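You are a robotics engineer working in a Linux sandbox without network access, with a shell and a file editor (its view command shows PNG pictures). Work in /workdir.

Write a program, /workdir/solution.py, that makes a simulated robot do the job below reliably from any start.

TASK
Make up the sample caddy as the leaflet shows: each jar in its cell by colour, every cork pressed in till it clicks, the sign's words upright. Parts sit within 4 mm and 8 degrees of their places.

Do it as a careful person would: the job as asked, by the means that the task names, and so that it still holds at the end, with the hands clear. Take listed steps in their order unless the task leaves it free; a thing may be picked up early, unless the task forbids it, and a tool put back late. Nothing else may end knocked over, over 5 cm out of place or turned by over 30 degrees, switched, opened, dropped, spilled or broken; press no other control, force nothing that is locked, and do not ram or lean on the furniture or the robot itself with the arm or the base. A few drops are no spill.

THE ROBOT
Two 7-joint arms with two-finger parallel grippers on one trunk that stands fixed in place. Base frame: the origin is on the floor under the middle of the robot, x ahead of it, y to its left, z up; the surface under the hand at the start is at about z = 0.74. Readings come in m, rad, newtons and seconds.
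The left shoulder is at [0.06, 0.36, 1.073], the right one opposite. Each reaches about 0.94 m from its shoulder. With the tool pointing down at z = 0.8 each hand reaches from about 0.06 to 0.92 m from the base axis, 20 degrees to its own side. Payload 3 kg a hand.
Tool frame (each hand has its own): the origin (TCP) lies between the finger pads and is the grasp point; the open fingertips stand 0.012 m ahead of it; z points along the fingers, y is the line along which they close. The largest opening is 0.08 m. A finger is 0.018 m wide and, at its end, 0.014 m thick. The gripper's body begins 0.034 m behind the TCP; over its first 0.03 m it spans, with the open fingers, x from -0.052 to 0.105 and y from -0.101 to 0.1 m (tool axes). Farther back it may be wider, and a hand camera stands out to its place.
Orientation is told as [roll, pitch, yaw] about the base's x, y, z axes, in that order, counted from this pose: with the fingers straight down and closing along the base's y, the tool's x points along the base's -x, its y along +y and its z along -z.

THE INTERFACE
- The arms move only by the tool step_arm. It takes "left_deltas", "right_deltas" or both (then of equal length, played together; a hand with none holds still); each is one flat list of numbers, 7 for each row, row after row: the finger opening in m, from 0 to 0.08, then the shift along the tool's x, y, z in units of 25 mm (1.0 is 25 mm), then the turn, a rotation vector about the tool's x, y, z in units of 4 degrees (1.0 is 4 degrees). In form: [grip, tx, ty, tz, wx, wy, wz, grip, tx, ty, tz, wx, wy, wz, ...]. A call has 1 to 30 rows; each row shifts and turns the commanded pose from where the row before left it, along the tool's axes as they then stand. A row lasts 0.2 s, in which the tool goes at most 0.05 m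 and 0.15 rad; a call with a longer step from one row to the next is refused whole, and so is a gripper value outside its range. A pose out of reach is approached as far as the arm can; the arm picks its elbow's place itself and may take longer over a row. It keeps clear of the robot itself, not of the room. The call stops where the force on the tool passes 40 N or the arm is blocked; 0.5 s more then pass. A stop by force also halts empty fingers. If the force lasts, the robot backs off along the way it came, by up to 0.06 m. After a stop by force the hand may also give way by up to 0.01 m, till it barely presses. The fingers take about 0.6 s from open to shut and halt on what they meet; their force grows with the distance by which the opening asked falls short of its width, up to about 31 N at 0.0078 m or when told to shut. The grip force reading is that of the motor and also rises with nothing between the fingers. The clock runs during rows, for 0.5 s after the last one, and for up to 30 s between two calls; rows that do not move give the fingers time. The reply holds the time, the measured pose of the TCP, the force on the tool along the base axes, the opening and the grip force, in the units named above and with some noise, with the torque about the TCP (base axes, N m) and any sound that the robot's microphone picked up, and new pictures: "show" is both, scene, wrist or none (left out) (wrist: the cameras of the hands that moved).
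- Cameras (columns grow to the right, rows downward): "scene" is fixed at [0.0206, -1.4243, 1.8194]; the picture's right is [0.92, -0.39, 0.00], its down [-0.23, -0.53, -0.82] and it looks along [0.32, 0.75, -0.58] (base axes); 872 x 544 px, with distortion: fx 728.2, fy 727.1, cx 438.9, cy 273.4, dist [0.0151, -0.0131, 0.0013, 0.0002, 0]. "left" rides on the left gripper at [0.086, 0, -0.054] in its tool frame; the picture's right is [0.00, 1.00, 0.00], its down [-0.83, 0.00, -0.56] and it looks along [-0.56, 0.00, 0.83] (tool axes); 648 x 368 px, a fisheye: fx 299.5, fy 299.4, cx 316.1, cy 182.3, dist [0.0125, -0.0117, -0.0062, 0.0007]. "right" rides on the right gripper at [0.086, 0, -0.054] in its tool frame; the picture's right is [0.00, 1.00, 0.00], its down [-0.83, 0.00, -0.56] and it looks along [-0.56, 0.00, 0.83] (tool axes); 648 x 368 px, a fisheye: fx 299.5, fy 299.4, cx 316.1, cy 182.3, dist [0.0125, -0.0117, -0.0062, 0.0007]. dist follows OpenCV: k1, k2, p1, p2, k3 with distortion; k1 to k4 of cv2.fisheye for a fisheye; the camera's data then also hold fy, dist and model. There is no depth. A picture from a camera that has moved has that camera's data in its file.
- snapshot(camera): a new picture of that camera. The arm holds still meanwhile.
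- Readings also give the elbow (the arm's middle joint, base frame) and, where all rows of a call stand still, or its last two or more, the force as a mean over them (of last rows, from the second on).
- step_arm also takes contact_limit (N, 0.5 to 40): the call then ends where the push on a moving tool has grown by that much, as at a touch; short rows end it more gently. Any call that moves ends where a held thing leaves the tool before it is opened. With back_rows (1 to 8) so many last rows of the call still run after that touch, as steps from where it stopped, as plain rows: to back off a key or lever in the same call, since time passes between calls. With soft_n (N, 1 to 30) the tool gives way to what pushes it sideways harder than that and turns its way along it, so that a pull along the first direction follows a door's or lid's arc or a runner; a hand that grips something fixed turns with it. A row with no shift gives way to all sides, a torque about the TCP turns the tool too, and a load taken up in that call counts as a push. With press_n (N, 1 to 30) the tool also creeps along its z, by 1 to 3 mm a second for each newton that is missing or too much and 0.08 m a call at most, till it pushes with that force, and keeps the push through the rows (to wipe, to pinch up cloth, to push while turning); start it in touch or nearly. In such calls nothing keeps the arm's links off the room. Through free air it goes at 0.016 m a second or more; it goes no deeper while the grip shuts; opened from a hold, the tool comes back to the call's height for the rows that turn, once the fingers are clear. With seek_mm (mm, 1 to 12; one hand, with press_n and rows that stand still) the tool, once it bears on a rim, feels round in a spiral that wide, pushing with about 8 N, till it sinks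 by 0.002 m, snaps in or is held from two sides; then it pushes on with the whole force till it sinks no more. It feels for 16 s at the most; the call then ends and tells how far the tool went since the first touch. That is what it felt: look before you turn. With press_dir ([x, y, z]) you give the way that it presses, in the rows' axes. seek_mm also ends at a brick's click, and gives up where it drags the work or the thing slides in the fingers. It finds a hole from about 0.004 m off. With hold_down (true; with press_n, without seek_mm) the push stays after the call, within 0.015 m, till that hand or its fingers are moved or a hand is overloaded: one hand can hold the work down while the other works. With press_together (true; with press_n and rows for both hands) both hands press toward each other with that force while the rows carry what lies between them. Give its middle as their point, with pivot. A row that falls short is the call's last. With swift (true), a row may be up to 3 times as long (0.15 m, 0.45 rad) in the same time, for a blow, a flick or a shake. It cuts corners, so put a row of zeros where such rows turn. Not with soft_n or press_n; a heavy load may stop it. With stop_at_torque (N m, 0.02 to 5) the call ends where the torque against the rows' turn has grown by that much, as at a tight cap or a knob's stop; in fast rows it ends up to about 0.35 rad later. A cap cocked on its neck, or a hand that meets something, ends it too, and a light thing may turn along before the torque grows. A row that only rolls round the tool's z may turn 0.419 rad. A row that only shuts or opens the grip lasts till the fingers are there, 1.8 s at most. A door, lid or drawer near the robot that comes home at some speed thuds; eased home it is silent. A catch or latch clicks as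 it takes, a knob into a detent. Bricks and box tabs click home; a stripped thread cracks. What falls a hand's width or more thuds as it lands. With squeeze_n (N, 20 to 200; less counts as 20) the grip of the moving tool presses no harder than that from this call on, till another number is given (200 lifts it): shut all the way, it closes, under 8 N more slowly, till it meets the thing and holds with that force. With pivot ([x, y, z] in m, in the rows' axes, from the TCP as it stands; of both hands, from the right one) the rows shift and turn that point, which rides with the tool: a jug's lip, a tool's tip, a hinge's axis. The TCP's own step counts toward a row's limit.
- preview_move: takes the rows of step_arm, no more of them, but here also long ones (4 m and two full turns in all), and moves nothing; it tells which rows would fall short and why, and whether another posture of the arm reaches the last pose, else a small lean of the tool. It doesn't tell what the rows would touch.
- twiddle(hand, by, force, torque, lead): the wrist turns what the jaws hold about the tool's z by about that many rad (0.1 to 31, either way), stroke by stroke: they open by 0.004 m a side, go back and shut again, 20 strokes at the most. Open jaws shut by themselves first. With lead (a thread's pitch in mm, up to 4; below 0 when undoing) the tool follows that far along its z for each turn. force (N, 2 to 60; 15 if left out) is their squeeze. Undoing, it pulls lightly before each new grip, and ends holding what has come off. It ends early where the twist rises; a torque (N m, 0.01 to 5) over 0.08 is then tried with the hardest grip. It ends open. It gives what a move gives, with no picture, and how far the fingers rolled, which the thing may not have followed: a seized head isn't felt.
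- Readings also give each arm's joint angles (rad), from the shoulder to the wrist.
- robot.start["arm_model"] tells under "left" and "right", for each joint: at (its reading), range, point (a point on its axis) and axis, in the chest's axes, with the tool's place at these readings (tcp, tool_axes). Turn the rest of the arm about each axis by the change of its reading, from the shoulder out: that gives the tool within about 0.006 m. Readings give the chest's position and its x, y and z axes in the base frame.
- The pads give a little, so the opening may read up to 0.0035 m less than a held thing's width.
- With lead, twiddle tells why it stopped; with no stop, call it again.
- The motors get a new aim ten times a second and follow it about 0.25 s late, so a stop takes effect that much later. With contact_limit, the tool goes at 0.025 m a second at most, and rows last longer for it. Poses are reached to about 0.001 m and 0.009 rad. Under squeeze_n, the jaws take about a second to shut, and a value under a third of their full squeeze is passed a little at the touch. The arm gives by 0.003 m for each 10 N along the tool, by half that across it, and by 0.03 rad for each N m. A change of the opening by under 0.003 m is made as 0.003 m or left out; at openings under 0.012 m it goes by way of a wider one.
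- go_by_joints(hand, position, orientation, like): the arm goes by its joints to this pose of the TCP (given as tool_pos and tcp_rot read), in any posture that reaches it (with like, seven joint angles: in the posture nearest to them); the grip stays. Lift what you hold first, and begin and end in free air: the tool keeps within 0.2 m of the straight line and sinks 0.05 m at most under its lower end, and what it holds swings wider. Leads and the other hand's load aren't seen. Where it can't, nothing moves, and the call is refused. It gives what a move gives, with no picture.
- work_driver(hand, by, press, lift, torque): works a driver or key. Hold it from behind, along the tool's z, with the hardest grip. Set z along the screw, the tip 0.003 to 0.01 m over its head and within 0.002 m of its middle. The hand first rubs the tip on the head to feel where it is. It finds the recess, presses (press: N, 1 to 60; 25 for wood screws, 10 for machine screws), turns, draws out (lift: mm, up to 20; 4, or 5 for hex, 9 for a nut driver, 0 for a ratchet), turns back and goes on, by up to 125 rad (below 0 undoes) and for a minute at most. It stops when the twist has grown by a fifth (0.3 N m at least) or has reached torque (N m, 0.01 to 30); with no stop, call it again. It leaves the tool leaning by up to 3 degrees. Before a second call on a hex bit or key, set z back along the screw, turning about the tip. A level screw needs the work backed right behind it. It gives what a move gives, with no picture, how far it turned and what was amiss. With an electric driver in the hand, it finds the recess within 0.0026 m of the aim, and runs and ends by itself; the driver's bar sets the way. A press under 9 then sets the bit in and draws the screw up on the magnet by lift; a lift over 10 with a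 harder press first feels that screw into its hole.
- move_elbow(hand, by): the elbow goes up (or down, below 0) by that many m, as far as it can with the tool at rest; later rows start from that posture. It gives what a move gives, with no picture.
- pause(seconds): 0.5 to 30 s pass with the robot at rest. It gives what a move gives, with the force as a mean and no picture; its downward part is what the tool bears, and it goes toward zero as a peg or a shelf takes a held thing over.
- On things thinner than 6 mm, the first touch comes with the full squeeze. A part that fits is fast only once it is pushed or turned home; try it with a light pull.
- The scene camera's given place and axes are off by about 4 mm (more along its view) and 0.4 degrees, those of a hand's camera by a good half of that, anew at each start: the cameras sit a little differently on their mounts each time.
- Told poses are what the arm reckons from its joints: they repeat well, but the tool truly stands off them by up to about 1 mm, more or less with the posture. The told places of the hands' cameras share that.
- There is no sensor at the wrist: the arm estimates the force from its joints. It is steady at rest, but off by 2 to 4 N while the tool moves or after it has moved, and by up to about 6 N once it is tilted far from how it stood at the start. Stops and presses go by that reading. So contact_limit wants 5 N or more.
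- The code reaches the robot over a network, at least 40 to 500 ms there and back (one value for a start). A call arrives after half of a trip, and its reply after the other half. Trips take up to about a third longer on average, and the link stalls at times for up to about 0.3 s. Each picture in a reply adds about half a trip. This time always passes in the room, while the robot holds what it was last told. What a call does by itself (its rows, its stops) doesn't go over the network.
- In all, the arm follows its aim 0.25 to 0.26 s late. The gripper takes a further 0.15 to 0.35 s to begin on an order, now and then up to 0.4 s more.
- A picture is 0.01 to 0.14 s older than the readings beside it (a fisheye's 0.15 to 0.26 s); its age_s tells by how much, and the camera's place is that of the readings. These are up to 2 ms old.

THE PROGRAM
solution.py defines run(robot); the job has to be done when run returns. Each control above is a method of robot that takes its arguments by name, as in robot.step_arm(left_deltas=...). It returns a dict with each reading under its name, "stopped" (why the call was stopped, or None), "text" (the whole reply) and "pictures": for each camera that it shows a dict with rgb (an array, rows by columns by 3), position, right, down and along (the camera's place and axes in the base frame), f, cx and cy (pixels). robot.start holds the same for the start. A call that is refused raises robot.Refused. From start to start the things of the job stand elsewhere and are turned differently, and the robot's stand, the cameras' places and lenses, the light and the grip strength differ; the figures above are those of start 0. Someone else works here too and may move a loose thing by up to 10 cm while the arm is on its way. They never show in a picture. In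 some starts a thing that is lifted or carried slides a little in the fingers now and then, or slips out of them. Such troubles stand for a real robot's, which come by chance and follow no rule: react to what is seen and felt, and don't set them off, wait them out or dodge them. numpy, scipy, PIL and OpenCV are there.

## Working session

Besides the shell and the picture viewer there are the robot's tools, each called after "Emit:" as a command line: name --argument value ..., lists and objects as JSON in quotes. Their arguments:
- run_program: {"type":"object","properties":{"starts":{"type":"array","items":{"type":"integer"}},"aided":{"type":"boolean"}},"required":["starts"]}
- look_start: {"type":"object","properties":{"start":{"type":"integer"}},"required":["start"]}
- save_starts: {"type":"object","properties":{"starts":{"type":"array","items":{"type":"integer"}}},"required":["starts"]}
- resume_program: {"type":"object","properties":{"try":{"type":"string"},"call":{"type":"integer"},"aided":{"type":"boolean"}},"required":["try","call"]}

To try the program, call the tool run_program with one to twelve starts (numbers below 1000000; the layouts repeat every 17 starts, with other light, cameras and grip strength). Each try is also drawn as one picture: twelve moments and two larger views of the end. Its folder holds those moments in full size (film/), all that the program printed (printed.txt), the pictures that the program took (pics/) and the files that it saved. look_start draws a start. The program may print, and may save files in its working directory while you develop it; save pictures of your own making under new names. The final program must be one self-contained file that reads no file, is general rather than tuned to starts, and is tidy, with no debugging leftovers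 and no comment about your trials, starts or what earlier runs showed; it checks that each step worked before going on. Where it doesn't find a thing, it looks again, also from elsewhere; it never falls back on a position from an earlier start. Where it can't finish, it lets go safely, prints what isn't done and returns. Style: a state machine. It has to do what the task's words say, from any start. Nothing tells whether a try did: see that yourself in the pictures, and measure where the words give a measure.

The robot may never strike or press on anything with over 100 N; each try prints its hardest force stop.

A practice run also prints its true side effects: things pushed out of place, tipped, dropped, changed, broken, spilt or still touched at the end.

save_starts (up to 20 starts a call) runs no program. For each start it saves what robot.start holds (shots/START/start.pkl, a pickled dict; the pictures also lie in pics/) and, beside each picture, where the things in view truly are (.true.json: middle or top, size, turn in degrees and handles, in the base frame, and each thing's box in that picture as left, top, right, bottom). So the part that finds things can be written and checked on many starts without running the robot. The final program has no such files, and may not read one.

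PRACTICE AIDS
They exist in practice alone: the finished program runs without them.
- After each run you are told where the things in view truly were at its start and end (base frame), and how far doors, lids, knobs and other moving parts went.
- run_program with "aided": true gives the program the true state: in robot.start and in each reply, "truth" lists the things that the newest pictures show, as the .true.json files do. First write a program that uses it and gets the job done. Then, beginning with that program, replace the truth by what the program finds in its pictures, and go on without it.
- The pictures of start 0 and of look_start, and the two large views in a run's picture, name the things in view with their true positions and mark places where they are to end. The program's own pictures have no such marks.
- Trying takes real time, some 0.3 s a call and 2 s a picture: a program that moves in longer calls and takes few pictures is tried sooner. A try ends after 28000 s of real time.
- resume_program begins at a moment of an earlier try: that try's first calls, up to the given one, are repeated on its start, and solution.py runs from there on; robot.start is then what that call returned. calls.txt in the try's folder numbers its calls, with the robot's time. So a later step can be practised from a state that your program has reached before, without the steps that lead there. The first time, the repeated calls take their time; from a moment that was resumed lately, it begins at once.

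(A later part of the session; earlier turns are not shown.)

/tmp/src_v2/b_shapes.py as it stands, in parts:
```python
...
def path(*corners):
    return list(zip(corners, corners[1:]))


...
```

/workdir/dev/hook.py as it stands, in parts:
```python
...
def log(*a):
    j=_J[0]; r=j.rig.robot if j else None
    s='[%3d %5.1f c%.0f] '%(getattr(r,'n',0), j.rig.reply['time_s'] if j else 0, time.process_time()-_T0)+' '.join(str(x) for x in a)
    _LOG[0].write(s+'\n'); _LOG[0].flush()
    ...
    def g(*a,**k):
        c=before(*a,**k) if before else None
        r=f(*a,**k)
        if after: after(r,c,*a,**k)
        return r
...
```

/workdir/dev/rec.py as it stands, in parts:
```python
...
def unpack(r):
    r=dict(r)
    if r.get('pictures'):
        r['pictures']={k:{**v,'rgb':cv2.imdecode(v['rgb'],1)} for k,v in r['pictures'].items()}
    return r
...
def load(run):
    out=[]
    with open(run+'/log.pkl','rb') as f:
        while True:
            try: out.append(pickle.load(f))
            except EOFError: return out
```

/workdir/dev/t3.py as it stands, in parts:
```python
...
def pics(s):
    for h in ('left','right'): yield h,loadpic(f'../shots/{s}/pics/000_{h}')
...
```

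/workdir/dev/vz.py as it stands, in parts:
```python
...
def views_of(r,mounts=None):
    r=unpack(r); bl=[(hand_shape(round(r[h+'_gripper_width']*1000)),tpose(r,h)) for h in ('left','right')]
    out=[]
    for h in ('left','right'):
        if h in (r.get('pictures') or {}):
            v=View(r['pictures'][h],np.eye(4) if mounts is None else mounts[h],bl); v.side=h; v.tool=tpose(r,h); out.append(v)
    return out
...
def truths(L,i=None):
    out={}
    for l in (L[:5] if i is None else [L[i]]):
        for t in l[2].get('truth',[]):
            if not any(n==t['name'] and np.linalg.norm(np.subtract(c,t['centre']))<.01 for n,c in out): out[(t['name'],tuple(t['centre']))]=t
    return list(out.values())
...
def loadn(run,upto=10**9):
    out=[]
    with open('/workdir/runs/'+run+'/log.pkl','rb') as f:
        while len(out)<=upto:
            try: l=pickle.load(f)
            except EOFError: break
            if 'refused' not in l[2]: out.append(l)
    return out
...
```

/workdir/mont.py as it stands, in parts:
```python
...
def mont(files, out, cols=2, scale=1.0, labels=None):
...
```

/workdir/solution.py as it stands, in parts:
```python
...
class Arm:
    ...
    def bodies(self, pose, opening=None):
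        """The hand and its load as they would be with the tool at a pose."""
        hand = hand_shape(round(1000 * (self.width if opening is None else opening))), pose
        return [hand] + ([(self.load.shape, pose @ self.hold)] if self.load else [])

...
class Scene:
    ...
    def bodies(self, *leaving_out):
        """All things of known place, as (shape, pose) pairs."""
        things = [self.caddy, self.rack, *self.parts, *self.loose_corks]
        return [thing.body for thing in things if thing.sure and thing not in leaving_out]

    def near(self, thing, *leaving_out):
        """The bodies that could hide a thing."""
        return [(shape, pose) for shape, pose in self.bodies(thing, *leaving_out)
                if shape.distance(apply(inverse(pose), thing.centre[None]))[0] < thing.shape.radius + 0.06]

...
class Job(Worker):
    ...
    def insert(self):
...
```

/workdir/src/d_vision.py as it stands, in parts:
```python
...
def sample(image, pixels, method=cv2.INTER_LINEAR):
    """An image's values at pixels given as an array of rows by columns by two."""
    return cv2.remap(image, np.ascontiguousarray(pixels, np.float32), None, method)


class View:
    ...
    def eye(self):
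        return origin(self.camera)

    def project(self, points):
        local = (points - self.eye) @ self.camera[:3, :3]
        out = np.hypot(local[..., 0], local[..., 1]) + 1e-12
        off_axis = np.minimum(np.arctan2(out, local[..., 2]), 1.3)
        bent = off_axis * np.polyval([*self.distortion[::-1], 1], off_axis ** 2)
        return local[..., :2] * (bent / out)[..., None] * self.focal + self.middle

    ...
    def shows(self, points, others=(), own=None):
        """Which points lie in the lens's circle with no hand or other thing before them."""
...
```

```bash
cd /workdir; ls dev runs; cat dev/build.sh dev/ed.py dev/hook.py
```

```text
dev:
D.pkl
__pycache__
armfit.py
base.py
build.sh
ed.py
fake.py
hook.py
kin.py
kin_stubs.py
lay.py
m1.py
p1.py
p2.py
p3.py
p4.py
p5.py
rec.py
resume.sh
sh.sh
sumlog.py
t1.py
t2.py
t3.py
t4.py
t5.py
t6.py
t7.py
t8.py
t9.py
tools.py
vz.py
why.py

runs:
002_start15
003_start15
004_start15
005_start9
006_start16
006_start9
007_start17
007_start18
007_start22
007_start27
008_start2
008_start3
009_start3
010_start3
011_start0
011_start11
011_start13
011_start16
011_start2
011_start4
011_start5
011_start9
012_start2
013_start1
013_start16
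013_start2
013_start3
014_start34
014_start35
014_start38
014_start40
014_start41
014_start42
014_start44
014_start45
014_start46
014_start47
014_start48
014_start49
#!/bin/bash
cd /workdir; cat src/[a-z]_*.py > solution.py
if [ "$1" != final ]; then cat dev/hook.py >> solution.py; fi
if [ -n "$2" ]; then cat $2 >> solution.py; fi
python3 -m py_compile solution.py && wc -l solution.py
def sub(f,a,b,n=1):
    f=f if f.startswith('/') else '/workdir/src/'+[x for x in __import__('os').listdir('/workdir/src') if x.startswith(f)][0]
    s=open(f).read(); assert s.count(a)>=1,(f,a); assert n==0 or s.count(a)==1,('many',f,a); open(f,'w').write(s.replace(a,b))
def between(f,a,b,new):
    f='/workdir/src/'+[x for x in __import__('os').listdir('/workdir/src') if x.startswith(f)][0]
    s=open(f).read(); i=s.index(a); k=s.index(b,i+1); open(f,'w').write(s[:i]+new+s[k:])
# ---- dev hook (appended to the program while developing)
import sys, os, time, traceback
sys.path.insert(0,'/workdir/dev')
from rec import Rec
_RESUME=None; _LOG=[None]; _T0=time.process_time(); _J=[None]
def log(*a):
    j=_J[0]; r=j.rig.robot if j else None
    s='[%3d %5.1f c%.0f] '%(getattr(r,'n',0), j.rig.reply['time_s'] if j else 0, time.process_time()-_T0)+' '.join(str(x) for x in a)
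    _LOG[0].write(s+'\n'); _LOG[0].flush()
def _f(v,n=1): return '['+' '.join('%.*f'%(n,x) for x in np.ravel(v))+']'
def _p(P): return 'None' if P is None else _f(origin(P)*1000)+' tilt %.1f yaw %.1f'%(angle(P[:3,2],Z),heading(P[:,0]))
def _true(thing):
    j=_J[0]; key={'caddy':'caddy','jar':'jar','cork':'cork','spoon':'spoon','sign':'sign','divider':'divider'}
    k=[v for kk,v in key.items() if kk in thing.name.split(' of ')[0]]
    tr=[t for t in j.rig.reply.get('truth',[]) if k and k[0] in t['name']]
    if not tr: return ''
    t=min(tr,key=lambda t:np.linalg.norm(thing.centre-t['centre'])); d=(thing.centre-t['centre'])*1000
    return ' | vs truth %s tilt %s yaw %s'%(_f(d),t['tilt'],t['yaw']) if np.linalg.norm(d)<40 else ''
def _wrap(owner,name,after=None,before=None):
    f=getattr(owner,name) if not isinstance(owner,dict) else owner[name]
    def g(*a,**k):
        c=before(*a,**k) if before else None
        r=f(*a,**k)
        if after: after(r,c,*a,**k)
        return r
    if isinstance(owner,dict): owner[name]=g
    else: setattr(owner,name,g)
def _play(r,c,rig,ways,look=False,**o):
    t=rig.reply; ex=[l for l in t['text'].split('\n') if not l.startswith(('time_s','left_','right_','chest','left joints','right joints','pictures','stops so far'))]
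    for arm,w in ways.items():
        log('  play',arm.side[0],len(w),'L' if look else '',{k:v for k,v in o.items() if k!='press_dir'} or '',_f(origin(arm.pose)*1000),'err',_f((origin(arm.pose)-origin(arm.aim))*1000),_f(np.degrees(rotation_vector(arm.pose[:3,:3]@arm.aim[:3,:3].T)),2),'w %.1f'%(arm.width*1000),'F',t[arm.side+'_ft_force'],'j3 %.1f'%arm.joints[2],_true(arm.load) if arm.load else '')
    ex=[l[:110].replace('the force on the tool changed by as much as was asked;','TOUCH').split(' the commanded pose')[0] for l in ex if l]
    if ex: log('    TEXT',ex)
_wrap(Rig,'play',_play)
_wrap(globals(),'settle',lambda r,c,shape,pose,*a,**k: log('    settle %.2f'%r[0],_p(r[1]),'moved',_f((origin(r[1])-origin(pose))*1000)))
_wrap(globals(),'find_round',lambda r,c,*a,**k: log('    round %.2f'%r[0],_p(r[1])))
_wrap(globals(),'fit_mount',lambda r,c,*a,**k: log('    mount',_f(origin(r[0])*1000,2),_f(np.degrees(rotation_vector(r[0][:3,:3])),2),_p(r[1])))
_wrap(globals(),'find_corks',lambda r,c,*a,**k: [log('    cork %.2f'%s,_p(P)) for s,P in r])
def _sl(r,c,j,arm,views,*a,**k):
    d=inverse(c); h=inverse(arm.pose)@r; t=Thing(arm.load.name,arm.load.shape,r); log('  see_load',len(views),t.name,'score %.2f'%match(*t.body,views,others=j.near(arm.load))[0],'slid',_f((apply(h,t.shape.centre)-apply(c,t.shape.centre))*1000),_f(np.degrees(rotation_vector((h@d)[:3,:3]))),_true(t),'| was',_true(arm.load)[11:])
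_wrap(Scene,'see_load',_sl,lambda j,arm,*a,**k: arm.hold)
_wrap(Scene,'see_round',lambda r,c,j,t,*a,**k: log('  see_round',t.name,r,_p(t.pose),_true(t)))
_wrap(Scene,'see_caddy',lambda r,c,j,*a,**k: log('  see_caddy',_true(j.caddy)))
_wrap(Arm,'swivel_to',lambda r,c,a,s: log('  swivel',a.side,'%.2f -> %.2f got %.2f'%(c,s,a.joints[2]),_f((origin(a.pose)-origin(a.aim))*1000)),lambda a,s:a.joints[2])
for _n in ('tamp','pass_sign','sink','watch','start_in_slot','set_down','slide_rack'):
    if hasattr(Job,_n): _wrap(Job,_n,lambda r,c,*a,_n=_n,**k: log('  <',_n,r if _n=='tamp' else ''),lambda *a,_n=_n,**k: log('  >',_n))
for _s in State:
    _n=_s.name.lower()
    if hasattr(Job,_n) and _n!='choose': _wrap(Job,_n,None,lambda j,_n=_n: log('==',_n,j.part.name if j.part else ''))
_ti=Trouble.__init__
def _tinit(s,*a): log('TROUBLE',*a); _ti(s,*a)
Trouble.__init__=_tinit
def run(robot,logfile='log.txt'):
    _LOG[0]=open(logfile,'w')
    j=Job(Rec(robot,_RESUME) if logfile=='log.txt' else robot); _J[0]=j
    try: j.run()
    except Exception:
        log(traceback.format_exc()); print('EXC',traceback.format_exc().splitlines()[-1][:200])
    log('END')
```

```bash
cd /workdir; ls; ls runs/014_start42 runs/014_start42/film; ls runs/014_start42/pics | tail -5; cat dev/vz.py dev/why.py dev/kin.py dev/kin_stubs.py dev/rec.py dev/sumlog.py dev/sh.sh
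```

```text
__pycache__
dev
mont.py
pics
runs
shots
solution.py
src
start0
v
runs/014_start42:
calls.txt
film
film.png
log.pkl
log.txt
pics
printed.txt
solution.py

runs/014_start42/film:
00_0s.png
01_27s.png
02_76s.png
03_106s.png
04_157s.png
05_199s.png
06_282s.png
07_355s.png
08_496s.png
09_611s.png
10_804s.png
11_848s.png
414_right.png
415_right.json
415_right.png
421_right.json
421_right.png
import sys,glob,os,time
sys.path.insert(0,'/workdir'); sys.path.insert(0,'/workdir/dev')
os.environ['OPENBLAS_NUM_THREADS']='1'
for f in sorted(glob.glob('/workdir/src/[a-z]_*.py')): exec(compile(open(f).read(),f,'exec'))
from rec import load,unpack
from mont import mont
np.set_printoptions(precision=4,suppress=True,linewidth=160)
def tpose(r,h): return frame(r[h+'_tool_pos'],Rotation.from_euler('xyz',r[h+'_tcp_rot']).as_matrix()@np.diag([-1.,1,-1]))
def views_of(r,mounts=None):
    r=unpack(r); bl=[(hand_shape(round(r[h+'_gripper_width']*1000)),tpose(r,h)) for h in ('left','right')]
    out=[]
    for h in ('left','right'):
        if h in (r.get('pictures') or {}):
            v=View(r['pictures'][h],np.eye(4) if mounts is None else mounts[h],bl); v.side=h; v.tool=tpose(r,h); out.append(v)
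    return out
def draw(view,things,scale=2,crop=None,gain=1.3,others=(),rot=True):
    im=cv2.resize(np.clip(view.rgb[:,:,::-1]*gain,0,255).astype(np.uint8),None,fx=scale,fy=scale,interpolation=cv2.INTER_CUBIC)
    allp=[]
    for shape,pose in things:
        px=view.edges_of(shape,pose,others)[1]; allp.append(px)
        for u in px: cv2.circle(im,tuple(int(x*16) for x in (u+.5)*scale-.5),12,(255,255,0),-1,16,4)
    if crop:
        c=view.project(apply(things[0][1],things[0][0].centre)[None])[0]
        w,h=crop if isinstance(crop,tuple) else (crop,crop)
        im=cv2.getRectSubPix(im,(int(w*scale),int(h*scale)),tuple(float(x) for x in np.round(c*scale)))
    return cv2.rotate(im,cv2.ROTATE_180) if rot else im
def truths(L,i=None):
    out={}
    for l in (L[:5] if i is None else [L[i]]):
        for t in l[2].get('truth',[]):
            if not any(n==t['name'] and np.linalg.norm(np.subtract(c,t['centre']))<.01 for n,c in out): out[(t['name'],tuple(t['centre']))]=t
    return list(out.values())
def ortho(view,z,xr,yr,res=.001,gain=1.2):
    xs=np.arange(xr[1],xr[0],-res); ys=np.arange(yr[1],yr[0],-res)
    P=np.stack(np.meshgrid(xs,ys,[z],indexing='ij'),-1)[:,:,0]
    return np.clip(sample(view.rgb[:,:,::-1].copy(),view.project(P))*gain,0,255).astype(np.uint8)
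import pickle
def loadn(run,upto=10**9):
    out=[]
    with open('/workdir/runs/'+run+'/log.pkl','rb') as f:
        while len(out)<=upto:
            try: l=pickle.load(f)
            except EOFError: break
            if 'refused' not in l[2]: out.append(l)
    return out
import re
def mounts_of(run):
    """mounts from the log (order of calibration read from the preceding play line)"""
    L=open('/workdir/runs/'+run+'/log.txt').read().split('\n'); M={}; side=None
    for l in L:
        m=re.search(r'play (\w) ',l)
        if m: side={'l':'left','r':'right'}[m.group(1)]
        m=re.search(r'mount \[(.*?)\] \[(.*?)\]',l)
        if m: M[side]=frame(np.array(m.group(1).split(),float)/1000,rotation(np.radians(np.array(m.group(2).split(),float))))
    return M
exec(open('/workdir/dev/vz.py').read())
class R0:
    Refused=Exception
    def __init__(s,st): s.start=st
def setup(run):
    L=loadn(run,5); j=Job(R0(unpack(L[0][2]))); V=[v for l in L[1:5] for v in views_of(l[2])]
    j.look_over=lambda m:V; j.survey(); sc=j.scene
    for p in [*sc.dividers,sc.sign]: p.in_rack=None; p.sure=False
    sc.set_caddy(shift(.41,.02,TABLE)@turn(Z,-90))
    return j
def why(j,arm,thing):
    obs=j.fixtures(thing); names=['room','sheet']+['board']*len(j.scene.boards)+[t.name for t in [j.scene.caddy,j.scene.rack,*j.scene.parts] if t.sure]
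    res=collections.Counter()
    for g in round_grips(thing.shape,thing.pose):
        G=thing.pose@g; lean=round(angle(G[:3,2],-Z))
        if not arm.reaches(G,backed(G),moved(G,.04*Z)): res[lean,'reach' if arm.wrist_turn(G)<148 else 'wrist']+=1; continue
        h=arm.bodies(G,opening_for(thing.shape,g))[0]
        gs=[min(gap(arm.bodies(backed(G,b),opening_for(thing.shape,g))[0],[o]) for b in (0,.02,.05)) for o in obs]
        if min(gs)<.002: res[lean,names[int(np.argmin(gs))]]+=1; continue
        res[lean,'OK' if arm.fits(G,obs) else 'fits']+=1
    print(sorted(k+(v,) for k,v in res.items() if k[1] not in('reach','wrist')))
if __name__=='__main__':
    j=setup('014_start44'); print(j.scene.room[1][1][:3,3],j.scene.room[1][0].boxes); t=Thing('cork',CORK,shift(.926,-.236,.74)); why(j,j.right,t)
    j.scene.set_rack(moved(j.scene.rack.pose,-.06*X)); why(j,j.right,t)
    j=setup('014_start34'); print(j.scene.room[1][1][:3,3],j.scene.room[1][0].boxes); t=Thing('cork',CORK,shift(.8825,-.2845,.7565)@turn(Y,93)); why(j,j.right,t)
    j.scene.set_rack(moved(j.scene.rack.pose,-.06*X-.12*Y)); why(j,j.right,t)
"""dev: recorded survey, then a perfect kinematic robot with blind perception; catches planning errors"""
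import sys,os; sys.path.insert(0,'/workdir/dev'); os.environ['OPENBLAS_NUM_THREADS']='1'
import numpy as np, copy
from scipy.spatial.transform import Rotation as R
from rec import load,unpack
class Kin:
    class Refused(Exception): pass
    def __init__(s,run,upto,g):
        s.L=load(run)[:upto+1]; s.start=unpack(s.L[0][2]); s.n=0; s.upto=upto; s.g=g; s.shut={'left':0,'right':0}; s.r=None; s.rows=0; s.was={}
    def pose(s,h): return s.g['frame'](s.r[h+'_tool_pos'],R.from_euler('xyz',s.r[h+'_tcp_rot']).as_matrix()@np.diag([-1.,1,-1]))
    def pic(s,h):
        p=dict(s.start['pictures'][h]); c=s.pose(h)@s.cit[h]
        p.update(position=c[:3,3],right=c[:3,0],down=c[:3,1],along=c[:3,2]); return p
    def snapshot(s,camera): return {'pictures':{camera:s.pic(camera)}}
    def go_by_joints(s,hand,position,orientation,like):
        r=s.r=dict(s.r); s.n+=1; r['text']=''; r['stopped']=None; r[hand+'_joint angles']=like; r['time_s']+=1.5; return r
    def step_arm(s,**k):
        s.n+=1
        if s.n<=s.upto:
            s.r=unpack(s.L[s.n][2]); s.cit={a.side:a.camera_in_tool for a in s.g['_J'][0].rig.arms}; return s.r
        r=s.r=dict(s.r); r['truth']=[]; r['text']=''; r['stopped']=None; r['pictures']={}
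        for a in s.g['_J'][0].rig.arms:
            h=a.side
            if h+'_deltas' not in k: continue
            P=a.aim; q=a.joints; rows=np.reshape(k[h+'_deltas'],(-1,7)); assert len(rows)<=30
            for w in rows:
                assert np.linalg.norm(w[1:4])<=2.0001 and np.linalg.norm(w[4:])*np.radians(4)<=.15, w
                P=P@s.g['frame'](w[1:4]*.025,R.from_rotvec(np.radians(w[4:]*4)).as_matrix())
                q=a.chain.solve(P,q); st=a.chain.strain([P],[q],s.g['_J'][0].scene.room or [s.g['_J'][0].rig.other(a).hand])
                if st>.6: s.g['log']('  !! UNREACH',h,P[:3,3].round(3),round(st,2),q.round(2))
            r[h+'_joint angles']=list(q)
            r[h+'_tool_pos']=list(P[:3,3]); r[h+'_tcp_rot']=list(R.from_matrix(P[:3,:3]@np.diag([-1.,1,-1])).as_euler('xyz'))
            r[h+'_gripper_width']=w[0] if w[0]>0 else s.shut[h]
            if w[0]>0 and s.was.get(h)==0: s.shut[h]=0
            s.was[h]=w[0]
            if 'show' in k: r['pictures'][h]=s.pic(h)
        r['time_s']+=len(rows)*.2+1
        if 'press_n' in k: r['text']='heard: snap'
        return r
def kin(run,upto=4,logfile='/tmp/kin.txt',extra=None):
    g={'__name__':'sol'}; src='/workdir/solution.py'; exec(compile(open(src).read(),src,'exec'),g)
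    rb=Kin(run,upto,g); J=g['Job']
    exec(open('/workdir/dev/kin_stubs.py').read(),g|{'rb':rb,'g':g})
    if extra: extra(g)
    g['run'](rb,logfile); return g
if __name__=='__main__':
    for run in sys.argv[1:]:
        f='/tmp/kin_%s.txt'%run; g=kin('/workdir/runs/'+run,logfile=f)
        L=open(f).read().splitlines(); print(run,L[-1],'unreach',sum('UNREACH' in l for l in L),'standups',sum('== stand_up' in l for l in L),'swivels',sum(' swivel ' in l for l in L),'makeway',sum('== make_way' in l for l in L),'done',sum('== check' in l for l in L),'troubles',sum('TROUBLE' in l for l in L))
for n in ('see_caddy','see_rack','see_load'): setattr(Scene,n,lambda *a,**k: None)
def _sr(s,t,v):
    if angle(t.pose[:3,2],Z)<10: t.pose=shift(*t.centre[:2],s.ground_under(t.centre,0)[0]); return True
Scene.see_round=_sr
def _blind(name,val):
    f=g[name]
    g[name]=lambda shape,pose,views,*a,**k: f(shape,pose,views,*a,**k) if rb.n<=rb.upto or _S==[0] else val(pose)
_blind('settle',lambda p:(1,p)); _blind('fit',lambda p:p); _blind('match',lambda p:[1]); _blind('search',lambda p:(1,p[len(p)//2]))
g['fit_mount']=lambda shape,pose,views:(np.eye(4),pose)
_c=Job.close_on
def _close(j,arm,thing,grasp,widths,*a,**k):
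    rb.shut[arm.side]=0.03 if thing.shape in (JAR,CORK) else np.mean(widths); return _c(j,arm,thing,grasp,widths,*a,**k)
Job.close_on=_close
_fc=g['find_corks']; _S=[]; _V=[]; _R=[]
_sv=Job.survey
def _survey(j):
    r=_sv(j); _V.append(j.scene.overview); _R.append([t.body for t in [j.scene.rack,j.scene.caddy,j.scene.sign,*j.scene.dividers]]); return r
Job.survey=_survey
def _corks(views,area,others=()):
    if not _S:
        _S.append(0); _S[0]=_fc(_V[0],area,others+_R[0]); _S.append(g['_J'][0].scene.rack.pose)
    sc=g['_J'][0].scene; out=[]
    for s,p in _S[0]:
        if any(np.linalg.norm(origin(p)-t)<.02 for t in _T): continue
        if origin(p)[2]>.746 and p[2,2]>.9 and gap((CORK,p),[_R[0][0]])<.003: p=sc.rack.pose@inverse(_R[0][0][1])@p
        out.append((s,p))
    return out
_T=[]
def _tr(j,arm,thing):
    p=origin(thing.pose); r=_tr0(j,arm,thing); _T.append(p); return r
_tr0=Job.take_round; Job.take_round=_tr
g['find_corks']=_corks
_t=Job.tamp
Job.tamp=lambda *a: _t(*a)*0
"""dev only: records replies so that a run can be replayed offline"""
import pickle, time, cv2, numpy as np
def pack(r):
    r=dict(r)
    if r.get('pictures'):
        r['pictures']={k:{**v,'rgb':cv2.imencode('.png',np.asarray(v['rgb']),[cv2.IMWRITE_PNG_COMPRESSION,1])[1]} for k,v in r['pictures'].items()}
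    return r
def unpack(r):
    r=dict(r)
    if r.get('pictures'):
        r['pictures']={k:{**v,'rgb':cv2.imdecode(v['rgb'],1)} for k,v in r['pictures'].items()}
    return r
class Rec:
    def __init__(s,robot,resume=None):
        s._old=[]; start=robot.start
        if resume:
            s._old=[l for l in load(resume[0]) if 'refused' not in l[2]][:resume[1]+1]; start=unpack(s._old[0][2])
        s._r=robot; s.start=start; s.Refused=robot.Refused; s._f=open('log.pkl','wb'); s.n=0; s.last=start; s.diverged=[]
        pickle.dump(('start',{},pack(start),time.time()),s._f); s._f.flush()
    def __getattr__(s,name):
        f=getattr(s._r,name)
        def call(**kw):
            if s.n+1<len(s._old):
                s.n+=1; l=s._old[s.n]; pickle.dump(l,s._f); s._old[s.n]=None
                for k,v in kw.items():
                    if k.endswith('deltas') and (len(v)!=len(l[1].get(k,[])) or np.abs(np.subtract(v,l[1][k])).max()>.02): s.diverged.append(s.n); print('diverged',s.n) if len(s.diverged)<3 else 0
                s.last=unpack(l[2]); return s.last
            try: r=f(**kw)
            except s.Refused as e:
                pickle.dump((name,kw,{'refused':str(e)},time.time()),s._f); s._f.flush(); raise
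            s.n+=1; s.last=r
            pickle.dump((name,kw,pack(r),time.time()),s._f); s._f.flush()
            return r
        return call
def load(run):
    out=[]
    with open(run+'/log.pkl','rb') as f:
        while True:
            try: out.append(pickle.load(f))
            except EOFError: return out
import sys,re,collections
def summ(d,maxn=40):
    L=open(d+'/log.txt').read().split('\n'); out=[]; cur=''
    cnt=collections.Counter()
    for l in L:
        m=re.match(r'\[\s*(\d+)\s+([\d.]+) c\d+\] (.*)',l)
        if not m:
            if l.strip(): out.append(l[:150])
            continue
        n,t,s=m.groups()
        if s.startswith('== '):
            cur=s[3:]
            if cur.split()[0] in('stand_up','make_way','find','give_up'): key=cur; 
            else: continue
        elif s.startswith('TROUBLE'): key='! '+cur.replace('cork of the','c').replace(' jar','').replace('divider','div')+': '+s[8:70]
        else: continue
        key=key.replace('cork of the','c').replace(' jar','')
        cnt[key]+=1
        if cnt[key]==1: out.append((n,key))
    print('###',d[5:],L[-2][:20])
    print('; '.join(o if isinstance(o,str) else '%s %s%s'%(o[0],o[1],' x%d'%cnt[o[1]] if cnt[o[1]]>1 else '') for o in out[:maxn]))
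for d in sys.argv[1:]: summ(d)
sh () 
{ 
    awk -v a=$2 -v b=$3 '{n=$0; sub(/^\[ */,"",n); n=n+0; if(n>=a&&n<=b) print}' runs/014_start$1/log.txt | sed -E 's/ c[0-9]+\]/]/; s/err \[[^]]*\] \[[^]]*\] //; s/F \[[^]]*\] //; s/ +/ /g' | cut -c1-${4:-170}
}
```

View /workdir/runs/014_start42/film.png

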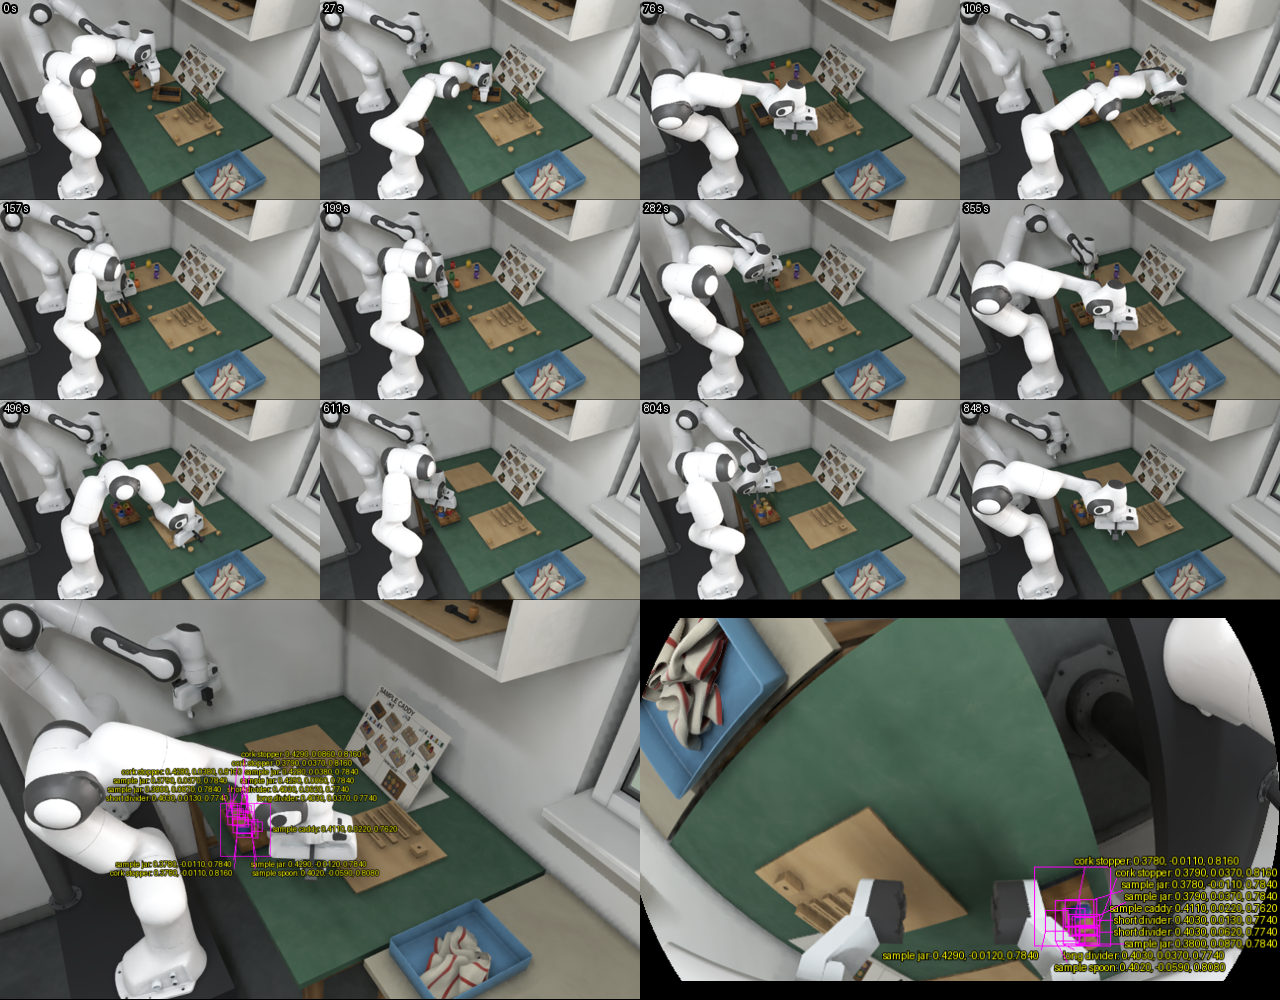

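```bash
cd /workdir; python3 dev/sumlog.py runs/014_start* | cut -c1-1200; df -h /workdir | tail -1; du -sh runs
```

```text
### 014_start34 [469 1137.5 c120] EN
162 stand_up orange; 191 find c red; 279 ! insert c orange: the left hand finds no place to look from x11; 299 give_up c orange; 303 make_way c purple x11; 314 find c purple x8; 318 ! make_way c purple: a cork is out of reach x7; 335 ! make_way c purple: the cork is not where it was x3; 397 ! find c purple: the c purple is not found; 416 give_up c purple
### 014_start35 [3463 7745.4 c736] E
178 find c red x2; 193 ! take c red: the c red is not where it was; 220 ! insert c yellow: the left hand finds no place to look from x5; 248 stand_up c green; 273 ! take c blue: the c blue offers no grip; 310 ! insert c orange: the right hand finds no place to look from x11; 330 give_up c orange; 334 make_way c purple; 355 find c purple x8; 363 stand_up c purple x285; 1375 ! take c purple: the c purple is not where it was x3; 1673 ! take c purple: the c purple did not come between the fingers x4; 1756 ! take c purple: the c purple offers no grip
### 014_start38 [406 932.2 c40] END
123 stand_up red x2; 135 ! take red: the red is not where it was; 136 find red; 223 find c red; 242 ! insert c red: the left hand finds no place to look from x5; 287 ! insert c green: the left hand finds no place to look from; 325 ! insert c orange: the left hand finds no place to look from x11; 345 give_up c orange
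### 014_start40 [422 998.6 c47] END
49 ! insert long div: the long divider does not go in; 51 ! insert long div: the left hand finds no place to look from x10; 69 give_up long divider; 92 ! press first short div: the first short divider is not home x3; 171 ! take yellow: the yellow is not where it was x11; 172 find yellow x10; 211 give_up yellow; 236 ! take orange: the orange is not where it was; 237 find orange; 263 find c red; 299 ! insert c green: the left hand finds no place to look from x11; 319 give_up c green; 363 ! insert c purple: the left hand finds no place to look from x11; 383 give_up c purple
### 014_start41 [537 1351.8 c132] EN
188 find c red x8; 189 ! find c red: stopped in row 10 (left hand): the arm was blocked; the comman; 190 ! find c red: stopped in row 5 (left hand): the arm was blocked (forearm on ; 193 ! find c red: stopped in row 5 (left hand): the arm was blocked; the command x5; 224 ! insert c red: the left hand finds no place to look from x4; 230 give_up c red; 240 ! insert c yellow: the left hand finds no place to look from; 259 ! insert c green: the left hand finds no place to look from x11; 279 give_up c green; 288 ! insert c blue: the left hand finds no place to look from x10; 328 ! insert c orange: the left hand finds no place to look from x11; 348 give_up c orange; 354 make_way c purple x8; 356 ! make_way c purple: a cork is out of reach x6; 357 find c purple x10; 370 ! make_way c purple: the cork is not where it was; 388 ! find c purple: the c purple is not found x2; 472 ! make_way c purple: stopped in row 9 (left hand): the arm was blocked (forearm on ; 473 ! find c purple: stopped in row 4 (left hand): the arm was blocked; the command; 473 give_up c purple; 475 ! take spoon: stopped in row 3 (left hand): the arm was blocked; the command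; 477 ! take spoon: stopped in row 3 (left hand)
### 014_start42 [373 847.4 c38] END
76 ! insert first short div: the left hand finds no place to look from; 194 find c red; 303 stand_up c purple x2
### 014_start44 [531 1379.5 c149] EN
133 ! insert green: the green has slipped out of the fingers; 134 find green; 189 find c red; 225 stand_up c yellow; 234 ! insert c yellow: the left hand finds no place to look from x5; 263 ! insert c green: the left hand finds no place to look from x11; 283 give_up c green; 295 ! insert c blue: the left hand finds no place to look from x7; 322 make_way c orange x2; 324 ! make_way c orange: a cork is out of reach; 333 stand_up c orange; 344 ! insert c orange: the left hand finds no place to look from x4; 364 find c purple x11; 368 make_way c purple x9; 370 ! make_way c purple: a cork is out of reach x9; 433 ! find c purple: the c purple is not found x2; 497 give_up c purple
### 014_start45 [574 1481.3 c60] END
90 ! insert second short div: the second short divider has slipped out of the fingers; 91 find second short divider x10; 93 ! find second short div: the second short divider is not found x10; 186 give_up second short divider; 243 ! insert orange: the orange has slipped out of the fingers; 244 find orange x10; 246 ! find orange: the orange is not found x6; 255 ! take orange: the orange is not where it was x2; 256 ! find orange: the left hand finds no place to look from x2; 324 give_up orange; 329 ! insert purple: the purple has slipped out of the fingers; 330 find purple x10; 332 ! take purple: the purple is out of reach x10; 350 give_up purple; 350 find c red; 386 ! insert c yellow: the left hand finds no place to look from; 422 ! insert c blue: the left hand finds no place to look from x11; 442 give_up c blue; 483 ! return_rack : the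 rack did not come between the fingers x11
### 014_start46 [446 1266.1 c193] EN
97 ! insert second short div: the left hand finds no place to look from; 193 find c red; 212 ! insert c red: the left hand finds no place to look from x11; 232 give_up c red; 241 ! insert c yellow: the c yellow has slipped out of the fingers; 242 find c yellow; 249 ! insert c yellow: the left hand finds no place to look from x10; 267 give_up c yellow; 272 ! take c green: the c green is not where it was x11; 273 find c green x10; 312 give_up c green; 313 ! take c blue: the c blue is not where it was x4; 314 find c blue x4; 349 ! take c orange: the c orange is not where it was x2; 350 find c orange x2; 361 ! insert c orange: the left hand finds no place to look from x9; 377 give_up c orange; 382 ! take c purple: the c purple is not where it was; 383 find c purple
### 014_start47 [256 555.9 c29] END
63 ! insert first short div: the left hand finds no place to look from x11; 83 give_up first short divider; 193 find c red; 229 ! insert c yellow: the left hand finds no place to look from x11; 249 give_up c yellow; 249 ! give_up c yellow: there is no place to set the c yellow down; 256 ! finish c yellow: there is no place to set the c yellow down
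### 014_start48 [619 1748.8 c223] EN
83 ! insert second short div: the left hand finds no place to look from x11; 103 give_up second short divider; 153 find blue; 193 find c red; 213 ! insert c red: the left hand finds no place to look from x11; 233 give_up c red; 242 ! insert c yellow: the left hand finds no place to look from x11; 262 give_up c yellow; 283 find c blue x9; 290 ! find c blue: the c blue is not found x5; 319 ! take c blue: the c blue is not where it was x3; 389 ! take c orange: the c orange is not where it was x4; 390 find c orange x10; 392 ! find c orange: the c orange is not found x7; 476 give_up c orange; 476 find c purple x11; 480 ! find c purple: the c purple is not found x9; 509 ! take c purple: the c purple is not where it was x2; 577 give_up c purple
### 014_start49 [767 1893.2 c104] EN
185 find c red; 209 ! insert c red: the left hand finds no place to look from x3; 232 ! insert c yellow: the left hand finds no place to look from x11; 252 give_up c yellow; 313 stand_up c purple x30; 685 ! take c purple: the c purple is not where it was; 686 find c purple; 703 ! insert c purple: the left hand finds no place to look from x10; 721 give_up c purple
/dev/vda        252G  4.3G   77G   6% /
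2.9G	runs
```

```bash
cd /workdir; cat mont.py; ls runs/014_start42/pics | tail -12; python3 -c "
import cv2,numpy as np,glob
fs=sorted(glob.glob('runs/014_start42/pics/*.png'))[-4:]
ims=[cv2.rotate(np.clip(cv2.imread(f)*1.4,0,255).astype(np.uint8),cv2.ROTATE_180) for f in fs]
cv2.imwrite('v/a.png',np.vstack([np.hstack(ims[:2]),np.hstack(ims[2:])]))"
```

```text
import sys, cv2, numpy as np
def mont(files, out, cols=2, scale=1.0, labels=None):
    ims=[cv2.imread(f) if isinstance(f,str) else f for f in files]
    ims=[cv2.resize(i,None,fx=scale,fy=scale,interpolation=cv2.INTER_CUBIC if scale>1 else cv2.INTER_AREA) for i in ims]
    h=max(i.shape[0] for i in ims); w=max(i.shape[1] for i in ims)
    rows=(len(ims)+cols-1)//cols
    M=np.zeros((rows*h,cols*w,3),np.uint8)
    for k,i in enumerate(ims):
        i=i.copy()
        lab=labels[k] if labels else (files[k][-28:] if isinstance(files[k],str) else str(k))
        cv2.putText(i,lab,(3,14),0,0.45,(0,255,255),1)
        M[(k//cols)*h:(k//cols)*h+i.shape[0],(k%cols)*w:(k%cols)*w+i.shape[1]]=i
    cv2.imwrite(out,M)
if __name__=='__main__':
    mont(sys.argv[4:],sys.argv[1],int(sys.argv[2]),float(sys.argv[3]))
398_left.json
398_left.png
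399_right.json
399_right.png
412_left.json
412_left.png
414_right.json
414_right.png
415_right.json
415_right.png
421_right.json
421_right.png
```

View /workdir/v/a.png

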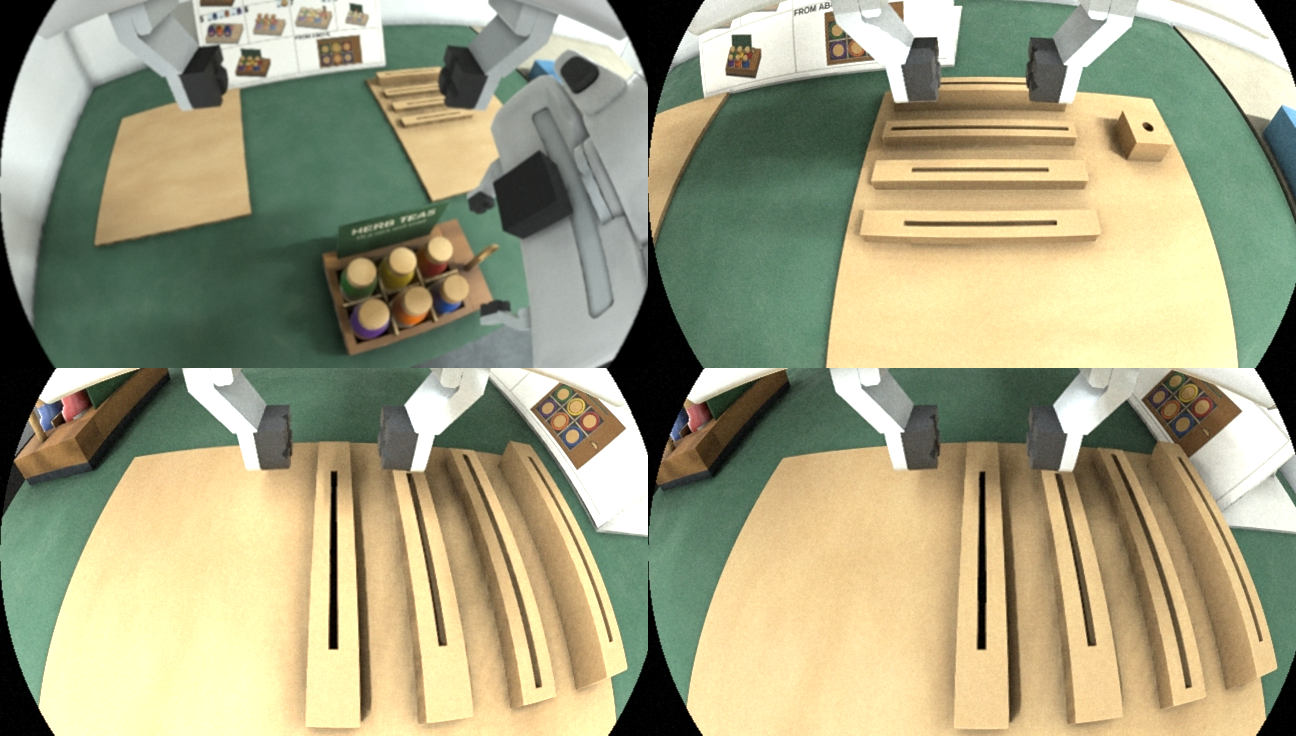

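```bash
cd /workdir; cat > dev/t10.py <<'E'
exec(open('/workdir/dev/vz.py').read())
runs={}
for d in sorted(glob.glob('/workdir/runs/01[134]_*')):
    n=int(d.split('start')[1]); runs.setdefault(n%17,[]).append(os.path.basename(d))
print(runs)
ims=[];lab=[]
for k in range(17):
  for run in runs[k][-2:]:
    L=loadn(run,4)
    tr=[t for t in truths(L) if 'sign' in t['name']]
    if not tr: print(run,'no truth'); continue
    c=np.array(tr[0]['centre'])
    V=[v for l in L[:5] for v in views_of(l[2])]
    ys,zs=np.meshgrid(np.arange(.075,-.075,-.001),np.arange(.065,-.065,-.001))
    P=c+np.stack([0*ys-.0015,ys,zs],-1)
    v=max(V,key=lambda v:v.shows(P[::10,::10].reshape(-1,3)).mean()**4*(c[0]-v.eye[0])/np.linalg.norm(v.eye-c)**3)
    ims.append(np.clip(sample(v.rgb[:,:,::-1].copy(),v.project(P))*1.6,0,255).astype(np.uint8)); lab.append(run[4:])
mont(ims,'/workdir/v/a.png',8,1,lab)
E
python3 dev/t10.py
```

```text
{0: ['011_start0', '014_start34'], 11: ['011_start11', '014_start45'], 13: ['011_start13', '014_start47'], 16: ['011_start16', '013_start16'], 2: ['011_start2', '013_start2'], 4: ['011_start4', '014_start38'], 5: ['011_start5'], 9: ['011_start9'], 1: ['013_start1', '014_start35'], 3: ['013_start3'], 6: ['014_start40'], 7: ['014_start41'], 8: ['014_start42'], 10: ['014_start44'], 12: ['014_start46'], 14: ['014_start48'], 15: ['014_start49']}
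```

View /workdir/v/a.png

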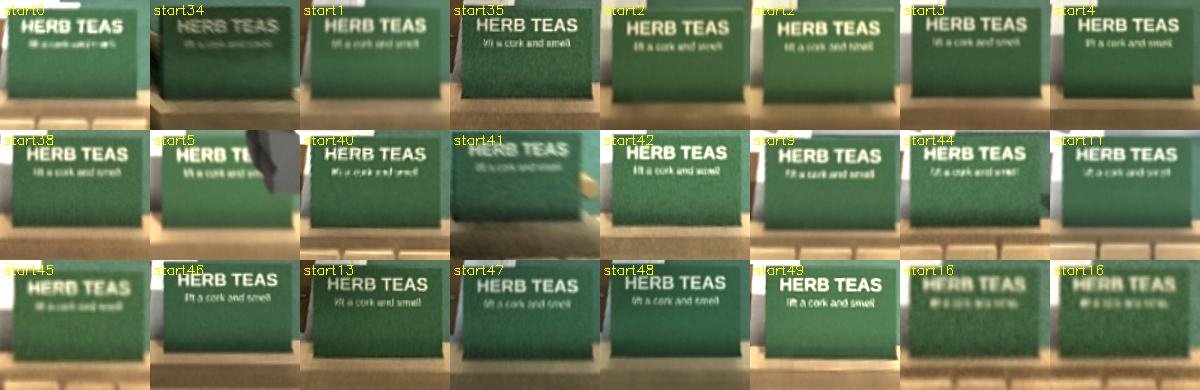

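```bash
cd /workdir; cat > dev/dump.py <<'E'
"""replays a recorded run with its own archived program and dumps the inputs of the vision calls"""
import sys,os,pickle; sys.path.insert(0,'/workdir/dev'); os.environ['OPENBLAS_NUM_THREADS']='1'
import numpy as np
from rec import unpack
class Stop(BaseException): pass
class Replay:
    class Refused(Exception): pass
    def __init__(s,run,cap):
        s.f=open(run+'/log.pkl','rb'); s.n=0; s.cap=cap; s.raw=pickle.load(s.f)[2]; s.start=unpack(s.raw); s.bad=0
    def __getattr__(s,name):
        def call(**kw):
            try: l=pickle.load(s.f)
            except EOFError: raise Stop
            if 'refused' in l[2]: raise s.Refused(l[2]['refused'])
            s.n+=1
            if s.n>s.cap: raise Stop
            if l[0]!=name: print('DIVERGED',s.n); raise Stop
            s.raw=l[2]; return unpack(l[2])
        return call
def dump(run,cap=520):
    d='/workdir/runs/'+run; g={'__name__':'sol'}; exec(compile(open(d+'/solution.py').read(),'sol','exec'),g)
    rb=Replay(d,cap); out=[]; pics={}
    names={id(g[k]):k for k in ('CADDY','RACK','JAR_BOARD','LONG_DIVIDER','SHORT_DIVIDER','SIGN','JAR','CORK','SPOON')}
    def B(bs): return [(names.get(id(s)) or s.boxes,p) for s,p in bs]
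    v0=g['Rig'].view
    def view(rig,arm):
        v=v0(rig,arm); v.key=(rb.n,arm.side); v.pic=rb.raw['pictures'][arm.side]; v.truth=rb.raw.get('truth'); return v
    g['Rig'].view=view
    def V(vs):
        for v in vs: pics[v.key]=v.pic
        return [dict(key=v.key,camera=v.camera.copy(),blockers=B(v.blockers),truth=v.truth) for v in vs]
    def state(sc): return dict(bodies=B(sc.bodies()),room=B(sc.room),area=sc.area,boards=list(sc.boards),rack=sc.rack.pose,caddy=sc.caddy.pose)
    def wrap(name,f):
        o=getattr(g['Scene'],name)
        def w(sc,*a,**k):
            rec=dict(kind=name,run=run,n=rb.n,**state(sc),**f(sc,*a)); out.append(rec)
            return o(sc,*a,**k)
        setattr(g['Scene'],name,w)
    wrap('see_load',lambda sc,arm,views: dict(name=arm.load.name,shape=names[id(arm.load.shape)],tool=arm.pose,hold=arm.hold,views=V(views),others=B(sc.near(arm.load)),tries=arm.load.insertions,width=arm.width))
    wrap('see_round',lambda sc,t,views: dict(name=t.name,shape=names[id(t.shape)],pose=t.pose,views=V(views),others=B(sc.near(t)),colour=getattr(t,'colour',None)))
    wrap('see_jar',lambda sc,t,views: dict(name=t.name,colour=t.colour,views=V(views)))
    wrap('see_corks',lambda sc,views: dict(views=V(views)))
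    try: g['run'](rb,'/tmp/dump_%s.txt'%run)
    except Stop: pass
    for s in ('left','right'): pics[0,s]=pickle.load(open(d+'/log.pkl','rb'))[2]['pictures'][s]
    pickle.dump((out,pics),open('/workdir/data/%s.pkl'%run,'wb')); print(run,rb.n,len(out),len(pics))
if __name__=='__main__':
    os.makedirs('/workdir/data',exist_ok=True)
    for r in sys.argv[1:]: dump(r)
E
cat dev/hook.py | tail -8; ls runs | grep -E '^01[34]' | xargs -P2 -n1 timeout 550 python3 dev/dump.py > /tmp/dump.out 2>&1 &
sleep 5; python3 - <<'E'
import pickle
f=open('/workdir/runs/014_start42/log.pkl','rb'); l=pickle.load(f); print(l[2]['truth'][:3]); print(l[2].keys())
E
```

```text
Trouble.__init__=_tinit
def run(robot,logfile='log.txt'):
    _LOG[0]=open(logfile,'w')
    j=Job(Rec(robot,_RESUME) if logfile=='log.txt' else robot); _J[0]=j
    try: j.run()
    except Exception:
        log(traceback.format_exc()); print('EXC',traceback.format_exc().splitlines()[-1][:200])
    log('END')
[{'name': 'sample caddy', 'centre': [0.751, 0.069, 0.762], 'size': [0.196, 0.13, 0.044], 'yaw': 145.0, 'tilt': 0, 'foot_top_z': [0.74, 0.784]}, {'name': 'long divider', 'centre': [0.841, -0.172, 0.768], 'size': [0.151, 0.003, 0.04], 'yaw': -90.0, 'tilt': 0, 'foot_top_z': [0.748, 0.788]}, {'name': 'short divider', 'centre': [0.796, -0.172, 0.768], 'size': [0.102, 0.003, 0.04], 'yaw': -90.0, 'tilt': 0, 'foot_top_z': [0.748, 0.788]}]
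dict_keys(['stopped', 'text', 'time_s', 'left_tool_pos', 'left_tcp_rot', 'left_ft_force', 'left_moment', 'left_gripper_width', 'left_grip_force', 'left_joint angles', 'left_elbow', 'right_tool_pos', 'right_tcp_rot', 'right_ft_force', 'right_moment', 'right_gripper_width', 'right_grip_force', 'right_joint angles', 'right_elbow', 'chest position', 'chest axes', 'truth', 'pictures', 'arm_model'])
```

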